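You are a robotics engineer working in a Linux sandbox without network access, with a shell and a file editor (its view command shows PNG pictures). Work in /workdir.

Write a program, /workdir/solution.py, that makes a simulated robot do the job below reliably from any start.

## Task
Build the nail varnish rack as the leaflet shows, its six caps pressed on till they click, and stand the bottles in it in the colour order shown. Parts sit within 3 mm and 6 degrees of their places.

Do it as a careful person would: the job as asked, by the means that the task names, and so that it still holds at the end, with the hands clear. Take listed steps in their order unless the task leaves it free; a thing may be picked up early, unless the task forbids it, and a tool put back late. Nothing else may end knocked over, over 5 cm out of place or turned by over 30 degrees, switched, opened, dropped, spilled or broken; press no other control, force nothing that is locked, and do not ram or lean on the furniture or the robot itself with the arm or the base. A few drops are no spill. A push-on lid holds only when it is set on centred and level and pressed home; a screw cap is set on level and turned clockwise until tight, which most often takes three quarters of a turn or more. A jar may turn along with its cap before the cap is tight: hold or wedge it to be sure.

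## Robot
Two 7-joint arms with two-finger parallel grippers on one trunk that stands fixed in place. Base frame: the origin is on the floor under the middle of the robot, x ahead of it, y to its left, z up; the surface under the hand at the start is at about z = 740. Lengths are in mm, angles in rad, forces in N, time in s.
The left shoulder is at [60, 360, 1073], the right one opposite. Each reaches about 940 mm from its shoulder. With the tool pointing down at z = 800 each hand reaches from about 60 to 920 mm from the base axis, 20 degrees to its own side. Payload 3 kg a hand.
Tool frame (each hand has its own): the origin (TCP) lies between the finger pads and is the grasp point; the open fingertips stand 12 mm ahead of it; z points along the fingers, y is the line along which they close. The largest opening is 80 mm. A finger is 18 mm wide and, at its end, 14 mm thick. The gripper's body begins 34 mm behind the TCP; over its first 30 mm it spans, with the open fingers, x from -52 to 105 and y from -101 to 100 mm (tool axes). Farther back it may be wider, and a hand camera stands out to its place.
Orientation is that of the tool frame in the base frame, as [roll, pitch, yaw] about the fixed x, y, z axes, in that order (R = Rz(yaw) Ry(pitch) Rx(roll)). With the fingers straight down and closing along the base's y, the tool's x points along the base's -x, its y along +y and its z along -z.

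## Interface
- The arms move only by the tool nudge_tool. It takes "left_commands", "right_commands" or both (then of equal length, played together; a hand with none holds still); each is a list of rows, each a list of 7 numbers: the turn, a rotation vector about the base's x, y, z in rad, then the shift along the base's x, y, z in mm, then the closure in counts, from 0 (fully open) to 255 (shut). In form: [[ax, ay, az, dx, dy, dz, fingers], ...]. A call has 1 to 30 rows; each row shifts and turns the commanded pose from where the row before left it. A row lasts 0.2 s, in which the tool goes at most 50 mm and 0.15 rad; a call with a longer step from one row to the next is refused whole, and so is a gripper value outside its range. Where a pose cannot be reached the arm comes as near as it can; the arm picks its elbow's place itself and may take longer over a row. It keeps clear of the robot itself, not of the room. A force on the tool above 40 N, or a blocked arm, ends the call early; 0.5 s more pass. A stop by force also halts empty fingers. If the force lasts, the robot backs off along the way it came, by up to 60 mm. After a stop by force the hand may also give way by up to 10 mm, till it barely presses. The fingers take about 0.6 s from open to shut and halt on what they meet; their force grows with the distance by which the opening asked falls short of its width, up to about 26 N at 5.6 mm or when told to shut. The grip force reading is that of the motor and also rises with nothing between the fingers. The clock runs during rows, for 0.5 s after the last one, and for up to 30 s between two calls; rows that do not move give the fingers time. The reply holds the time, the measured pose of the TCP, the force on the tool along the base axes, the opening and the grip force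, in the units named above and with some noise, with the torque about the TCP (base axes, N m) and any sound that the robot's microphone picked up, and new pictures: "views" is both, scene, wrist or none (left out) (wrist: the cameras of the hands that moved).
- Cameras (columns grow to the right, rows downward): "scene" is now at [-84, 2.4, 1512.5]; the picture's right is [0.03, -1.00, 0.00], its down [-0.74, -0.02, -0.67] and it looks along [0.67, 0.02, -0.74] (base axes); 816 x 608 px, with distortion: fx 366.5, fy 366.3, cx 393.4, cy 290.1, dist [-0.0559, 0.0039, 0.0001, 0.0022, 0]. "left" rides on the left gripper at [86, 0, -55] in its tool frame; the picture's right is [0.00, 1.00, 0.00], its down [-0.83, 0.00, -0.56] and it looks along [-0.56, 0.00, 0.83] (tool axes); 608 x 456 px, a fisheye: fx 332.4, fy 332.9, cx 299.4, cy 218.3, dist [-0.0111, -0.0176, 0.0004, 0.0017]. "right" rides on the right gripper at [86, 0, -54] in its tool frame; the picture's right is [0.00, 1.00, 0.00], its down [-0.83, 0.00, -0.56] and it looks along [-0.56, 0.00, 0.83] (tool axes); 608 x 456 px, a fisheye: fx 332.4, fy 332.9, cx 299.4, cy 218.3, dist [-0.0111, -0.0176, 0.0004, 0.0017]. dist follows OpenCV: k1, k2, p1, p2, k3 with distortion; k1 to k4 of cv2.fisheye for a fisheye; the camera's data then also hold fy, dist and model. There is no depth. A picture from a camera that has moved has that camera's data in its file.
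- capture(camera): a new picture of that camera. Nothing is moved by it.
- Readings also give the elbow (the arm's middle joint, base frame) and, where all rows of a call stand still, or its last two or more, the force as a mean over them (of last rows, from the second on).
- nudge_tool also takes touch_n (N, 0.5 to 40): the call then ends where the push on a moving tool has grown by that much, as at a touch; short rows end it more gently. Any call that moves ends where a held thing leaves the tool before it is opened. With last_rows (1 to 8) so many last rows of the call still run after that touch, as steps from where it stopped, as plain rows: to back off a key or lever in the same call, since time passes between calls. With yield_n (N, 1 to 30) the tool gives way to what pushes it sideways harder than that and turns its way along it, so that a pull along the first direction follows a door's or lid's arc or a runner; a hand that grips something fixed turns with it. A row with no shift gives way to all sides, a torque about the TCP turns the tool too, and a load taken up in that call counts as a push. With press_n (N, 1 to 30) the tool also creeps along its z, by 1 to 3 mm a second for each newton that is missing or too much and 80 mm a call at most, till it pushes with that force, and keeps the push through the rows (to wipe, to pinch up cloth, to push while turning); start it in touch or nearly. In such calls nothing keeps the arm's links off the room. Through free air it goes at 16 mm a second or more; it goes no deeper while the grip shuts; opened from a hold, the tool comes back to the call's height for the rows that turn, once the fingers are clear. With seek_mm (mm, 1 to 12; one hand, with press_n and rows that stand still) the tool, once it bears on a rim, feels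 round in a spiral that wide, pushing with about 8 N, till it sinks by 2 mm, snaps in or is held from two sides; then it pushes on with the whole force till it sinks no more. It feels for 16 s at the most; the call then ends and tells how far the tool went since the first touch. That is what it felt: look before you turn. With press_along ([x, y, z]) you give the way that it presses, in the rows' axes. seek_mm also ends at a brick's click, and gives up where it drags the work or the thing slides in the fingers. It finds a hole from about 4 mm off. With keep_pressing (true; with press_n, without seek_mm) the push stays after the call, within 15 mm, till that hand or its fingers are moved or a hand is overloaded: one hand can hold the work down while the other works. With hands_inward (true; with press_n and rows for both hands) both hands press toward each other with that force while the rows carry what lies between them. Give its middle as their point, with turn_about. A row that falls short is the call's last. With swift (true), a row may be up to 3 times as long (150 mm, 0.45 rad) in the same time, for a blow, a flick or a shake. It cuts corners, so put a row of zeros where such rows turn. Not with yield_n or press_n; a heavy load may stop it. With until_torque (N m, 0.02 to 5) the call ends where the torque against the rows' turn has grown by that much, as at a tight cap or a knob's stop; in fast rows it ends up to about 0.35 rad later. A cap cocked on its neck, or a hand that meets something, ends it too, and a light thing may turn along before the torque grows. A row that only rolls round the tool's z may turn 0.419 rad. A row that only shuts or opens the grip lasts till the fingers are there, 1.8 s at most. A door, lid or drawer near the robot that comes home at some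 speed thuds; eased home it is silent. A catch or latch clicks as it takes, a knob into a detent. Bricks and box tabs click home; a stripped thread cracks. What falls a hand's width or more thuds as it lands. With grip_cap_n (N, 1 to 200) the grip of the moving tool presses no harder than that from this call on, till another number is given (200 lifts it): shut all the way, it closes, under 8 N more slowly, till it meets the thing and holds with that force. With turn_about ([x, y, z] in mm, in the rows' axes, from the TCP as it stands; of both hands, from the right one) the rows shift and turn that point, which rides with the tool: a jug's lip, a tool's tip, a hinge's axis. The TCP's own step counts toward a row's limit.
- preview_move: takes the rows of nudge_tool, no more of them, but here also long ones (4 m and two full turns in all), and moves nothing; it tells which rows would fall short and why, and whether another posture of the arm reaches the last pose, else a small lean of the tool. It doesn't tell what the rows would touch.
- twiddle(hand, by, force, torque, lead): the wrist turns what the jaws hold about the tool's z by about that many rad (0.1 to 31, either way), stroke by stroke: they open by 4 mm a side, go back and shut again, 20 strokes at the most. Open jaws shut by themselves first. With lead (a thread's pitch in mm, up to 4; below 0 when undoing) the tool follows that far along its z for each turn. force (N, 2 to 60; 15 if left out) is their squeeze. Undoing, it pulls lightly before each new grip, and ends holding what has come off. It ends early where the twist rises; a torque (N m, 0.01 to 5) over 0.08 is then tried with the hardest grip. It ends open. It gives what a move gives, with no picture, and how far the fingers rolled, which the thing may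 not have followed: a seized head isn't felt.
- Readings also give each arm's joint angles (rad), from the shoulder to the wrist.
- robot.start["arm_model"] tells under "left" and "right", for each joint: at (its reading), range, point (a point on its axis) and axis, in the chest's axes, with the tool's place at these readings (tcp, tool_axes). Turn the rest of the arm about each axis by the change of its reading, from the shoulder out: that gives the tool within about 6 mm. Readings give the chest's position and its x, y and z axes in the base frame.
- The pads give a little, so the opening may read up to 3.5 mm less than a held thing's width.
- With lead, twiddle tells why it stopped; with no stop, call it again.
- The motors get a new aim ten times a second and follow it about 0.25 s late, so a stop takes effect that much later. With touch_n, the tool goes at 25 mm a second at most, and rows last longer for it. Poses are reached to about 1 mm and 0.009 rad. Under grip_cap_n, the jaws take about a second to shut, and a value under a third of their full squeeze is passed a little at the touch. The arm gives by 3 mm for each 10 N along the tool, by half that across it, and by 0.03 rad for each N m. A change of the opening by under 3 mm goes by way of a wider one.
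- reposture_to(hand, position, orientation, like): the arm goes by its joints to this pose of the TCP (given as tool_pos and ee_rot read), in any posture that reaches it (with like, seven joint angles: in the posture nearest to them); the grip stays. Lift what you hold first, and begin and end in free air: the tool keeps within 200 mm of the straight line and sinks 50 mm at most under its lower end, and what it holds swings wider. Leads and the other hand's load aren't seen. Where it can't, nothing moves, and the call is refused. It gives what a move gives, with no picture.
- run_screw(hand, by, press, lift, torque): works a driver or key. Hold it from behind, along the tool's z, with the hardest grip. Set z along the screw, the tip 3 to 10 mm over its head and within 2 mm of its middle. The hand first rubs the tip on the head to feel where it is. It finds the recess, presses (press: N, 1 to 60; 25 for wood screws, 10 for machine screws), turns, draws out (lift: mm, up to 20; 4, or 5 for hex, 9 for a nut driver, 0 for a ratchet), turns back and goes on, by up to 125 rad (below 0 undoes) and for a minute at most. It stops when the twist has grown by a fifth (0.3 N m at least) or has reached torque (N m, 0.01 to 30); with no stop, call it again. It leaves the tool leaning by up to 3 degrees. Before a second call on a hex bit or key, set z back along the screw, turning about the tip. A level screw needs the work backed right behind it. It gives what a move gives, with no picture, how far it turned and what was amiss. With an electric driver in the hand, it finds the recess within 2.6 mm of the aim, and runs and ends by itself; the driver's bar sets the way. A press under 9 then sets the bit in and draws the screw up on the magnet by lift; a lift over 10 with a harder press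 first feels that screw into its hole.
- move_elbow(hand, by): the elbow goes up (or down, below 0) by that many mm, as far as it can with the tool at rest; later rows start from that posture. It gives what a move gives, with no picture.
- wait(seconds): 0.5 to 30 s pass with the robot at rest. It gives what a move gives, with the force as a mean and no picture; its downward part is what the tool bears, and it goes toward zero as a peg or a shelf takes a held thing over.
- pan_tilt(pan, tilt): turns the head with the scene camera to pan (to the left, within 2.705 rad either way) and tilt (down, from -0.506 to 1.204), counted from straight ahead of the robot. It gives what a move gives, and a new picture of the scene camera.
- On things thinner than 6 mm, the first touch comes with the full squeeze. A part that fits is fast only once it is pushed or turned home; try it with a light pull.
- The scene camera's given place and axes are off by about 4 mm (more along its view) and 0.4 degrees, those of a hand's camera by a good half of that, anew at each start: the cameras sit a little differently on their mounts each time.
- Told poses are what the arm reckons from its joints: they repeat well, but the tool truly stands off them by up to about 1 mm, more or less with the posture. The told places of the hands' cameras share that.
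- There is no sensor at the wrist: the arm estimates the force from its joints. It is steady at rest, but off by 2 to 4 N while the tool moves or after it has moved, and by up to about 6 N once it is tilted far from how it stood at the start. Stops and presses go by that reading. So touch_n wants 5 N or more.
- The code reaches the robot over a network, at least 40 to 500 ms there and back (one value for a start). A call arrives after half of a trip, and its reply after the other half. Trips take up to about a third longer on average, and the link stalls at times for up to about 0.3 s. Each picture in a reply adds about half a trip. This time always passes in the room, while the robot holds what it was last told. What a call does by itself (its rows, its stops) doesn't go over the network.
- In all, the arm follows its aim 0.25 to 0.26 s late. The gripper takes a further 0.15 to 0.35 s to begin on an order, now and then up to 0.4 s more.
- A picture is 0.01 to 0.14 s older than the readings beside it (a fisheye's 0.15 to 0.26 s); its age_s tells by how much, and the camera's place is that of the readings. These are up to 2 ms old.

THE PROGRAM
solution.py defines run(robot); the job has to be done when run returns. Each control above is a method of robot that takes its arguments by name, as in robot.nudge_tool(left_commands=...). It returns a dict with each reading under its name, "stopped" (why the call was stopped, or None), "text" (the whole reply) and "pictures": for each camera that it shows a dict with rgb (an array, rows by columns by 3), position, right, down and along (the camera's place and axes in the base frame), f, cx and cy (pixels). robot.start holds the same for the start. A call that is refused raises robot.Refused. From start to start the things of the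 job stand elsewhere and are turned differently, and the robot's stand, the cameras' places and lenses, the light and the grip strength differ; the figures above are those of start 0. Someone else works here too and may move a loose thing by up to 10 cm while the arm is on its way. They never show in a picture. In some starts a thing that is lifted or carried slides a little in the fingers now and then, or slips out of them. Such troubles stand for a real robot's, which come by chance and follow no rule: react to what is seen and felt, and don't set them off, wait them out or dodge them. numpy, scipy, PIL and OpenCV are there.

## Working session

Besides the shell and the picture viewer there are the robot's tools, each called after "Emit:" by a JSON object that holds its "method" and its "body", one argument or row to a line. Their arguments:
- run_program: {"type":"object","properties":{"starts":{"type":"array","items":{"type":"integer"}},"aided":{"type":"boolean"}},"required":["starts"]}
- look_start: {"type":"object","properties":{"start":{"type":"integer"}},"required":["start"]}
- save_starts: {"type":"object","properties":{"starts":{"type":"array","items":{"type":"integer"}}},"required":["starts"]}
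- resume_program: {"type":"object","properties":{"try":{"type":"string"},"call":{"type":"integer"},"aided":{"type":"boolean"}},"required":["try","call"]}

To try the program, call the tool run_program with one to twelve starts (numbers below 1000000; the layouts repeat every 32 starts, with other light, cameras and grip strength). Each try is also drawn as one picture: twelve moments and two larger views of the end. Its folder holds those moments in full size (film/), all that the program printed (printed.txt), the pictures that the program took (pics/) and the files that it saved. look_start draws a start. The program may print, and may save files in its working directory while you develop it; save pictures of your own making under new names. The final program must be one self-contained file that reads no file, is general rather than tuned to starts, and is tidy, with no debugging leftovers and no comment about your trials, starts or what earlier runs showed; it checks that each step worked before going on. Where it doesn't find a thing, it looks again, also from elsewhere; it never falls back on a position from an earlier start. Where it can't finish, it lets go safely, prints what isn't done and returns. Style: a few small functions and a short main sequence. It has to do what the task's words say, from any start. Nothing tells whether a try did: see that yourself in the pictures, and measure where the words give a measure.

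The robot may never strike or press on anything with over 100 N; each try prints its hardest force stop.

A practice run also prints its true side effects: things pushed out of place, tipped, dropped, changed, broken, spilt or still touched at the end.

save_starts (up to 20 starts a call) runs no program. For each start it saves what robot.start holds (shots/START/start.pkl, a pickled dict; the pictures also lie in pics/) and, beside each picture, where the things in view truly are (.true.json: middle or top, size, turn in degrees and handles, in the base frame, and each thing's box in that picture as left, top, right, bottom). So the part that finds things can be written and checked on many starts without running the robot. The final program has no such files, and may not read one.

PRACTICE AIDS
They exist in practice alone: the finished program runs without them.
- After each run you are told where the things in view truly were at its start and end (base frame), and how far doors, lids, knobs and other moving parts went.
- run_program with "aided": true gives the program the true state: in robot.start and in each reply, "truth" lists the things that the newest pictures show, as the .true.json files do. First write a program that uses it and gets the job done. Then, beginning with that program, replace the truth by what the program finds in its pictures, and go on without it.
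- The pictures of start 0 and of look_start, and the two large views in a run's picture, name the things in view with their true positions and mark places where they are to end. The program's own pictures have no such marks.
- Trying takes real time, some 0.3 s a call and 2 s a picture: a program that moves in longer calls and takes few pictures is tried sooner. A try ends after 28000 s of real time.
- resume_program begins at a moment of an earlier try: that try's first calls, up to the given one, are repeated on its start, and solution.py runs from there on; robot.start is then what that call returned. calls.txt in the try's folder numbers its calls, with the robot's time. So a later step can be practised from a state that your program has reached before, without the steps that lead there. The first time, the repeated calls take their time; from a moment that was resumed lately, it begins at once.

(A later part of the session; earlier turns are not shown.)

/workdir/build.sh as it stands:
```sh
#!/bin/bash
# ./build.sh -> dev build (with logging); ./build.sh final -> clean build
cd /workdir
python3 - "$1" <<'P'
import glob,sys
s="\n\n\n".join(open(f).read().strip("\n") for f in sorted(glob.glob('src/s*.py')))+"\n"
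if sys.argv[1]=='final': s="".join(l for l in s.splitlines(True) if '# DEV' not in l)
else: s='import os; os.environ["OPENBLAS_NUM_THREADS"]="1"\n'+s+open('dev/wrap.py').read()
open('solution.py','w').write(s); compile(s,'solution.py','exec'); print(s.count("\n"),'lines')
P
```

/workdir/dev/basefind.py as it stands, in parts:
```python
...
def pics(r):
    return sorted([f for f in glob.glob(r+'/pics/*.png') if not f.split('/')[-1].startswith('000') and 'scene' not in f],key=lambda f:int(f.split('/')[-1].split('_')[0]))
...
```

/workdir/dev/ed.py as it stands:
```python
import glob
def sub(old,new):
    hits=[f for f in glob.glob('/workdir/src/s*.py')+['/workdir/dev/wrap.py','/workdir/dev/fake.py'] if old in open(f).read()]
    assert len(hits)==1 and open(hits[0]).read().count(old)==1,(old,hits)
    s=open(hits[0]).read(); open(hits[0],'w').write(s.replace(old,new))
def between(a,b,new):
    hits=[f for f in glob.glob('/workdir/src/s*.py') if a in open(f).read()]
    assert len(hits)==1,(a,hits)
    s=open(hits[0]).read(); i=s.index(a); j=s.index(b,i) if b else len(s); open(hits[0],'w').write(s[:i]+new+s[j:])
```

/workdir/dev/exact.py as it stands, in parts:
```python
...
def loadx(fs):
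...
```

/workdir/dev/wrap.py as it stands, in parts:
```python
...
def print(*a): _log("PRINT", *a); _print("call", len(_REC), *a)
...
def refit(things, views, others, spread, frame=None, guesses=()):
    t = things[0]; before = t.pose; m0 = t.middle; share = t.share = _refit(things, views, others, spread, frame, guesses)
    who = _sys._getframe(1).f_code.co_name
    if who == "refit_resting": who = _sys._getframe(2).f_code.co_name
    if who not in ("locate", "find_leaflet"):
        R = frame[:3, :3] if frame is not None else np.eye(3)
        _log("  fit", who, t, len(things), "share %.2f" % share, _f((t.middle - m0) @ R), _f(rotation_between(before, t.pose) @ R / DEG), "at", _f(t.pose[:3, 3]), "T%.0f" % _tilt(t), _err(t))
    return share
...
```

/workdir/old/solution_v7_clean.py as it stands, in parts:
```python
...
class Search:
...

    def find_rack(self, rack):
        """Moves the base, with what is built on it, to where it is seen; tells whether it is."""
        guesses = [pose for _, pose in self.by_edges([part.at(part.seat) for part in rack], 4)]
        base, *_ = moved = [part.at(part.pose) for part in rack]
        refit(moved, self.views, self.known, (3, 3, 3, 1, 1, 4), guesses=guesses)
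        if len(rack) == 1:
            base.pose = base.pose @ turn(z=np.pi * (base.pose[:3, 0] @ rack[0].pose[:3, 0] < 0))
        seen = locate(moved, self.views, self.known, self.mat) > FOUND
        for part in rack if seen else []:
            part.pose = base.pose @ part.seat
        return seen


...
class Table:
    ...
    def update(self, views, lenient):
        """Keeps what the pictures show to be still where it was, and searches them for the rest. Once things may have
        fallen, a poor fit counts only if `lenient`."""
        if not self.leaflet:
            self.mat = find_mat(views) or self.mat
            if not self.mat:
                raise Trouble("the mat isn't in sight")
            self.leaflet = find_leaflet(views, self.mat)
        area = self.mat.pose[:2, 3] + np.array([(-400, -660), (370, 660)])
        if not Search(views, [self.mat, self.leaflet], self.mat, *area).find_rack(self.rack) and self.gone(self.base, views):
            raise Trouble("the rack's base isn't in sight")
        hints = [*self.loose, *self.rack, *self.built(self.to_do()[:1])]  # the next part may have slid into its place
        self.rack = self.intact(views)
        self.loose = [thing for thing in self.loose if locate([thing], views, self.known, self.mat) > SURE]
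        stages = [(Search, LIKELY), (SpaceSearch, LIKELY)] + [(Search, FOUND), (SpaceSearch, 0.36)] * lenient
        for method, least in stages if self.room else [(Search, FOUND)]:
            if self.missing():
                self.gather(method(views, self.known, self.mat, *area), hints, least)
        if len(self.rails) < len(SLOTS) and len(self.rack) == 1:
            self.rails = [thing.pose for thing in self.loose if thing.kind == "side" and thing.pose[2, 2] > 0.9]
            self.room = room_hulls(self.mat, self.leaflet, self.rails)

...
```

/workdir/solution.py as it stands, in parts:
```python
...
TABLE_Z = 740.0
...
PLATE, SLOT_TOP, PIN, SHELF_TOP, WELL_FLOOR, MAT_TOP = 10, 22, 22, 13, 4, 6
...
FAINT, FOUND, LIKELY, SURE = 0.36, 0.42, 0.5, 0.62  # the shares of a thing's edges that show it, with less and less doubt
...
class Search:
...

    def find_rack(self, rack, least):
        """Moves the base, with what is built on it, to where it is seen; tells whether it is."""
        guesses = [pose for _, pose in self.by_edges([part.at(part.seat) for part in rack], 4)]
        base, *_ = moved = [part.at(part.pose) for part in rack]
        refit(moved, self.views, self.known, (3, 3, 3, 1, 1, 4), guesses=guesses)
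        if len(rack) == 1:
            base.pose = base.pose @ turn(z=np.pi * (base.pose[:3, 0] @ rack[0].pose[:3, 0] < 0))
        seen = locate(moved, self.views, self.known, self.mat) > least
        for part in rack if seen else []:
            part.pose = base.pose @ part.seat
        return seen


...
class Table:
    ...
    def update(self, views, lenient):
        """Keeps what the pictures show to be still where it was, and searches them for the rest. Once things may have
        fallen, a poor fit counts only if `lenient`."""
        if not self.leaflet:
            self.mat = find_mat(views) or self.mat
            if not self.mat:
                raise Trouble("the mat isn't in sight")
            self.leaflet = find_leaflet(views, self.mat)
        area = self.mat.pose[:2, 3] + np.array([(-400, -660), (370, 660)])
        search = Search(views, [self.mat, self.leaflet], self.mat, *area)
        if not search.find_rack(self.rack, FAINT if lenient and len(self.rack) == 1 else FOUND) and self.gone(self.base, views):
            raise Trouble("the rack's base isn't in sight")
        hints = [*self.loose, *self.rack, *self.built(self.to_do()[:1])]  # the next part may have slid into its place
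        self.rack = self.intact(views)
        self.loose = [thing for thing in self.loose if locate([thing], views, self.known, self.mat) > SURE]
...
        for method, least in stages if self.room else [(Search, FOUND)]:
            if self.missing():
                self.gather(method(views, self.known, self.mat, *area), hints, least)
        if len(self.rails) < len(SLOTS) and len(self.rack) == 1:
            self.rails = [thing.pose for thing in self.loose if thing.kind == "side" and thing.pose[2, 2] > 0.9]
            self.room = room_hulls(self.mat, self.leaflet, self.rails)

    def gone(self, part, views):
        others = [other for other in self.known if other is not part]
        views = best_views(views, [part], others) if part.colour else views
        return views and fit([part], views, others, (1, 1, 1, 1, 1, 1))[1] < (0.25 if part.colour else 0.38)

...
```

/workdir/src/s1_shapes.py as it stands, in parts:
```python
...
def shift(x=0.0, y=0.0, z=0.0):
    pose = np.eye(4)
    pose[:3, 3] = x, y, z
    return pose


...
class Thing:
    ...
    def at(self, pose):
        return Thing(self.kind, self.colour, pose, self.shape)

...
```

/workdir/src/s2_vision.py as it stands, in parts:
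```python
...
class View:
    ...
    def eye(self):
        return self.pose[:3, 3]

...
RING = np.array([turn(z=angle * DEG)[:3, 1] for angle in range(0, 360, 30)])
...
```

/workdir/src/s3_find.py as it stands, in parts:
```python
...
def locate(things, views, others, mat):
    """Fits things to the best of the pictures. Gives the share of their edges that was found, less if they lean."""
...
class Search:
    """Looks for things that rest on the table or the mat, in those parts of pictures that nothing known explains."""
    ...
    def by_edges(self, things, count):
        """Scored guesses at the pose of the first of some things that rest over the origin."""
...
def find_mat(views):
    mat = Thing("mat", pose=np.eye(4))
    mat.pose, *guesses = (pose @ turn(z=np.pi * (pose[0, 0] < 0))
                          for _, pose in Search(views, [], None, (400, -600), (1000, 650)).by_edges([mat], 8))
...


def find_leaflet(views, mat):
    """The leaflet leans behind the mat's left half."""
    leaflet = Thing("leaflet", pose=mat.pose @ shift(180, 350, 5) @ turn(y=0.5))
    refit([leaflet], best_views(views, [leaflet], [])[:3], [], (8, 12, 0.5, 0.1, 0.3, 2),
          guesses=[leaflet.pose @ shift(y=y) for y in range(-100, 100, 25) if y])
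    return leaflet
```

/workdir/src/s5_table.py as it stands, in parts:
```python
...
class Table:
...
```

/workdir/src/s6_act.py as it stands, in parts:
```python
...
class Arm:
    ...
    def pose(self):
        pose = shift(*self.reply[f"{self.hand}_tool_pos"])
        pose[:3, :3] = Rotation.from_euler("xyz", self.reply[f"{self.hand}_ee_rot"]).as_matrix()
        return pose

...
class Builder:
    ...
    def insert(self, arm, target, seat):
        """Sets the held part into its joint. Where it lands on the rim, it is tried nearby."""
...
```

```bash
cd /workdir && cat > dev/exact2.py <<'E'
import sys; sys.path.insert(0,'dev')
from exact import *
from basefind3 import old,a,c
def d(s,rack,guesses):
    base, *_ = moved = [part.at(part.pose) for part in rack]
    refit(moved, s.views, s.known, (3, 3, 3, 1, 1, 4), guesses=guesses)
    refit(moved, s.views, s.known, (3, 3, 3, 1, 1, 4), guesses=[shift(*8*v)@base.pose for v in RING[::3]])
    return locate(moved, s.views, s.known, s.mat),base
def three(arg):
    r,k=(arg.split(':')+['0'])[:2]; k=int(k)
    first=loadx(pics(r)[:8]); views=loadx(pics(r)[k:k+8])
    mat=find_mat(first); mat.pose[:2,3]=668.7,21.2; leaflet=find_leaflet(first,mat); out=[arg]
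    for dx,dy in itertools.product((-1,0,1),(-.7,0,.7)):
        area = mat.pose[:2, 3] + np.array([(-400, -660), (370, 660)])+(dx,dy)
        s=Search(views,[mat,leaflet],mat,*area); T=Table()
        g=[p for _,p in s.by_edges([T.base.at(np.eye(4))],4)]; L=[]
        for f in (old,a,c,d):
            sh,B=f(s,T.rack,g); L.append(f"{f.__name__} {sh:.2f} {B.pose[:3,3].round()}")
            if f is old and sh>0.5: break
        out.append('  '+' | '.join(L))
    return '\n'.join(out)
if __name__=='__main__':
    with Pool(2) as P:
        for l in P.imap(three,sys.argv[1:]): print(l,flush=True)
E
export OMP_NUM_THREADS=1 OPENBLAS_NUM_THREADS=1; python3 dev/exact2.py runs/025_start281:0 runs/025_start281:8
```

```text
left [ 0.51 -0.1   0.14] [-0.03  0.06  0.02]
right [ 0.76 -0.17  0.25] [-0.03  0.05 -0.05]
runs/025_start281:0
  old 0.54 [854.  -9. 745.]
  old 0.54 [854.  -9. 745.]
  old 0.54 [854.  -9. 745.]
  old 0.33 [859. -17. 742.] | a 0.54 [854.  -9. 745.] | c 0.54 [854.  -9. 745.] | d 0.33 [859. -17. 742.]
  old 0.49 [853.  -9. 745.] | a 0.54 [854.  -9. 745.] | c 0.54 [854.  -9. 745.] | d 0.54 [854.  -9. 745.]
  old 0.54 [854.  -9. 745.]
  old 0.54 [854.  -9. 745.]
  old 0.54 [854.  -9. 745.]
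  old 0.54 [854.  -9. 745.]
runs/025_start281:8
  old 0.56 [853. -10. 746.]
  old 0.56 [853. -10. 746.]
  old 0.56 [853. -10. 746.]
  old 0.56 [853. -10. 746.]
  old 0.56 [853. -10. 746.]
  old 0.56 [853. -10. 746.]
  old 0.40 [856. -16. 742.] | a 0.56 [853. -10. 746.] | c 0.56 [853. -10. 746.] | d 0.56 [853. -10. 746.]
  old 0.56 [853. -10. 746.]
  old 0.35 [856. -16. 742.] | a 0.56 [853. -10. 746.] | c 0.56 [853. -10. 746.] | d 0.35 [856. -16. 742.]
```

```bash
cd /workdir && python3 - <<'E'
import sys; sys.path.insert(0,'dev')
from ed import *
sub('''    def find_rack(self, rack, least):''','''    def find_rack(self, rack):''')
sub('''self.known, self.mat) > least
        for part in rack''','''self.known, self.mat) > FOUND
        for part in rack''')
sub('''        search = Search(views, [self.mat, self.leaflet], self.mat, *area)
        if not search.find_rack(self.rack, FAINT if lenient and len(self.rack) == 1 else FOUND) and self.gone(self.base, views):
''','''        if not Search(views, [self.mat, self.leaflet], self.mat, *area).find_rack(self.rack) and self.gone(self.base, views):
''')
sub('''        """Moves the base, with what is built on it, to where it is seen; tells whether it is."""
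        guesses = [pose for _, pose in self.by_edges([part.at(part.seat) for part in rack], 4)]
''','''        """Moves the base, with what is built on it, to where it is seen, on the mat or off it; tells whether it is."""
        guesses = [shift(z=TABLE_Z + z - pose[2, 3]) @ pose
                   for _, pose in self.by_edges([part.at(part.seat) for part in rack], 4) for z in (0, MAT_TOP)]
''')
E
./build.sh final; python3 dev/lint.py; diff old/solution_v7_clean.py solution.py
export OMP_NUM_THREADS=1 OPENBLAS_NUM_THREADS=1; time python3 dev/basefind.py runs/025_start* runs/020_start* | cut -c9-
```

```text
1690 lines
longest lines [142, 142, 142, 145, 145] over 120: 70
longest functions [(21, 'best_push'), (21, 'update'), (22, 'fit'), (22, 'fit_part'), (24, 'climb'), (27, 'posture')]
['            print(f"Trouble: {trouble}.")', '    print("Not fitted: " + ", ".join(map(str, left)) if left else "The rack is built and filled.")']
458c458
< FOUND, LIKELY, SURE = 0.42, 0.5, 0.62  # the shares of a thing's edges that show it to be there, with less and less doubt
---
> FAINT, FOUND, LIKELY, SURE = 0.36, 0.42, 0.5, 0.62  # the shares of a thing's edges that show it, with less and less doubt
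678,679c678,680
<         """Moves the base, with what is built on it, to where it is seen; tells whether it is."""
<         guesses = [pose for _, pose in self.by_edges([part.at(part.seat) for part in rack], 4)]
---
>         """Moves the base, with what is built on it, to where it is seen, on the mat or off it; tells whether it is."""
>         guesses = [shift(z=TABLE_Z + z - pose[2, 3]) @ pose
>                    for _, pose in self.by_edges([part.at(part.seat) for part in rack], 4) for z in (0, MAT_TOP)]
754c755
<     return mat if refit([mat], views, [], (4, 4, 0.02, 0.002, 0.002, 2), guesses=guesses) > 0.36 else None
---
>     return mat if refit([mat], views, [], (4, 4, 0.02, 0.002, 0.002, 2), guesses=guesses) > FAINT else None
1095c1096
<         stages = [(Search, LIKELY), (SpaceSearch, LIKELY)] + [(Search, FOUND), (SpaceSearch, 0.36)] * lenient
---
>         stages = [(Search, LIKELY), (SpaceSearch, LIKELY)] + [(Search, FOUND), (SpaceSearch, FAINT)] * lenient
1339,1340c1340,1341
< TOURS = (((-250, 380, 15, 0), (-250, 130, 15, 0), (28, 130, 0, 0), (28, 380, 0, 0)),  # ahead of the mat's middle, aside, tilt, yaw
<          ((-230, 260, 30, 0), (-110, 20, 10, 0), (90, 60, -10, -90), (120, 270, -5, -90), (60, 330, 0, 90), (-120, 330, 0, 90)))
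---
> LOOKOUTS = ((-250, 380, 15, 0), (-250, 130, 15, 0), (28, 130, 0, 0), (28, 380, 0, 0))  # ahead of the mat's middle, aside, tilt, yaw
> FURTHER_LOOKOUTS = ((-230, 260, 30, 0), (-110, 20, 10, 0), (90, 60, -10, -90), (120, 270, -5, -90), (60, 330, 0, 90), (-120, 330, 0, 90))
1403a1405,1407
>     def tours(self, lookouts):
>         return [view for arm in self.arms.values() for view in self.tour(arm, lookouts)]
> 
1406d1409
<         views = []
1410,1413c1413,1418
<         for lookouts in TOURS:
<             if not views or thorough or self.table.missing():
<                 views += [view for arm in self.arms.values() for view in self.tour(arm, lookouts)]
<                 self.table.update(views, lenient=lookouts is TOURS[-1])
---
>         views = self.tours(LOOKOUTS)
>         with contextlib.suppress(Trouble):
>             self.table.update(views, lenient=False)
>             if not thorough and not self.table.missing():
>                 return
>         self.table.update(views + self.tours(FURTHER_LOOKOUTS), lenient=True)
_start272 mat [718.  70.] share 0.58 base True [np.float64(0.59)] at [785.  59. 746.] -1 tilt 0.2 nviews 4
_start273 mat [669. -79.] share 0.52 base True [np.float64(0.58)] at [522. -54. 747.] -81 tilt 0.4 nviews 4
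_start274 mat [667. -81.] share 0.60 base True [np.float64(0.7)] at [598. -64. 746.] 69 tilt 0.4 nviews 4
_start275 mat [718. -29.] share 0.59 base True [np.float64(0.55)] at [756. -51. 746.] 81 tilt 0.2 nviews 4
_start276 mat [669. -81.] share 0.57 base True [np.float64(0.71)] at [689. -77. 747.] -0 tilt 0.2 nviews 4
_start277 mat [717.  69.] share 0.60 base True [np.float64(0.69)] at [729.  56. 745.] 5 tilt 0.2 nviews 4
_start278 mat [668.  69.] share 0.60 base True [np.float64(0.73)] at [689.  74. 746.] -0 tilt 0.3 nviews 4
_start279 mat [667. -81.] share 0.59 base True [np.float64(0.6)] at [688. -76. 745.] -0 tilt 0.2 nviews 4
_start280 mat [667.  71.] share 0.49 base True [np.float64(0.56)] at [826.  36. 745.] 87 tilt 2.8 nviews 4
_start281 mat [668.  18.] share 0.54 base True [np.float64(0.56)] at [852.  -9. 746.] 87 tilt 2.4 nviews 4
_start282 mat [ 669. -180.] share 0.55 base True [np.float64(0.55)] at [ 654. -161.  748.] 3 tilt 0.5 nviews 4
_start283 mat [668.  19.] share 0.59 base True [np.float64(0.59)] at [688.  24. 745.] -0 tilt 0.3 nviews 4
_start182 mat [668.  70.] share 0.59 base True [np.float64(0.72)] at [688.  75. 746.] -0 tilt 0.3 nviews 4
_start186 mat [ 668. -179.] share 0.60 base True [np.float64(0.62)] at [ 654. -160.  747.] 3 tilt 0.2 nviews 4
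_start188 mat [667.  20.] share 0.45 base True [np.float64(0.63)] at [579.  16. 747.] 8 tilt 0.5 nviews 4
_start190 mat [668. -31.] share 0.63 base True [np.float64(0.69)] at [688. -27. 746.] -0 tilt 0.3 nviews 4
_start191 mat [668. -79.] share 0.58 base True [np.float64(0.71)] at [688. -75. 747.] -0 tilt 0.0 nviews 4
_start194 mat [669. -80.] share 0.56 base True [np.float64(0.76)] at [689. -76. 746.] 0 tilt 0.3 nviews 4
_start197 mat [668.  71.] share 0.62 base True [np.float64(0.72)] at [688.  76. 747.] -0 tilt 0.3 nviews 4
_start198 mat [669.  21.] share 0.65 base True [np.float64(0.59)] at [663.  28. 746.] 35 tilt 0.2 nviews 4
_start199 mat [669.  70.] share 0.61 base True [np.float64(0.53)] at [613.  52. 747.] 3 tilt 0.8 nviews 4
_start203 mat [667. -81.] share 0.53 base True [np.float64(0.5)] at [687. -76. 746.] 0 tilt 0.3 nviews 4
_start208 mat [717.  70.] share 0.54 base True [np.float64(0.64)] at [782.  59. 747.] -1 tilt 0.5 nviews 4
_start215 mat [667. -81.] share 0.43 base True [np.float64(0.59)] at [687. -77. 746.] 0 tilt 0.5 nviews 4
real	2m56.047s
user	5m27.703s
sys	0m7.837s
```

```bash
cd /workdir && cp solution.py old/solution_v8_clean.py; rm -rf old/src_v8; cp -r src old/src_v8
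```

```text
(no output)
```

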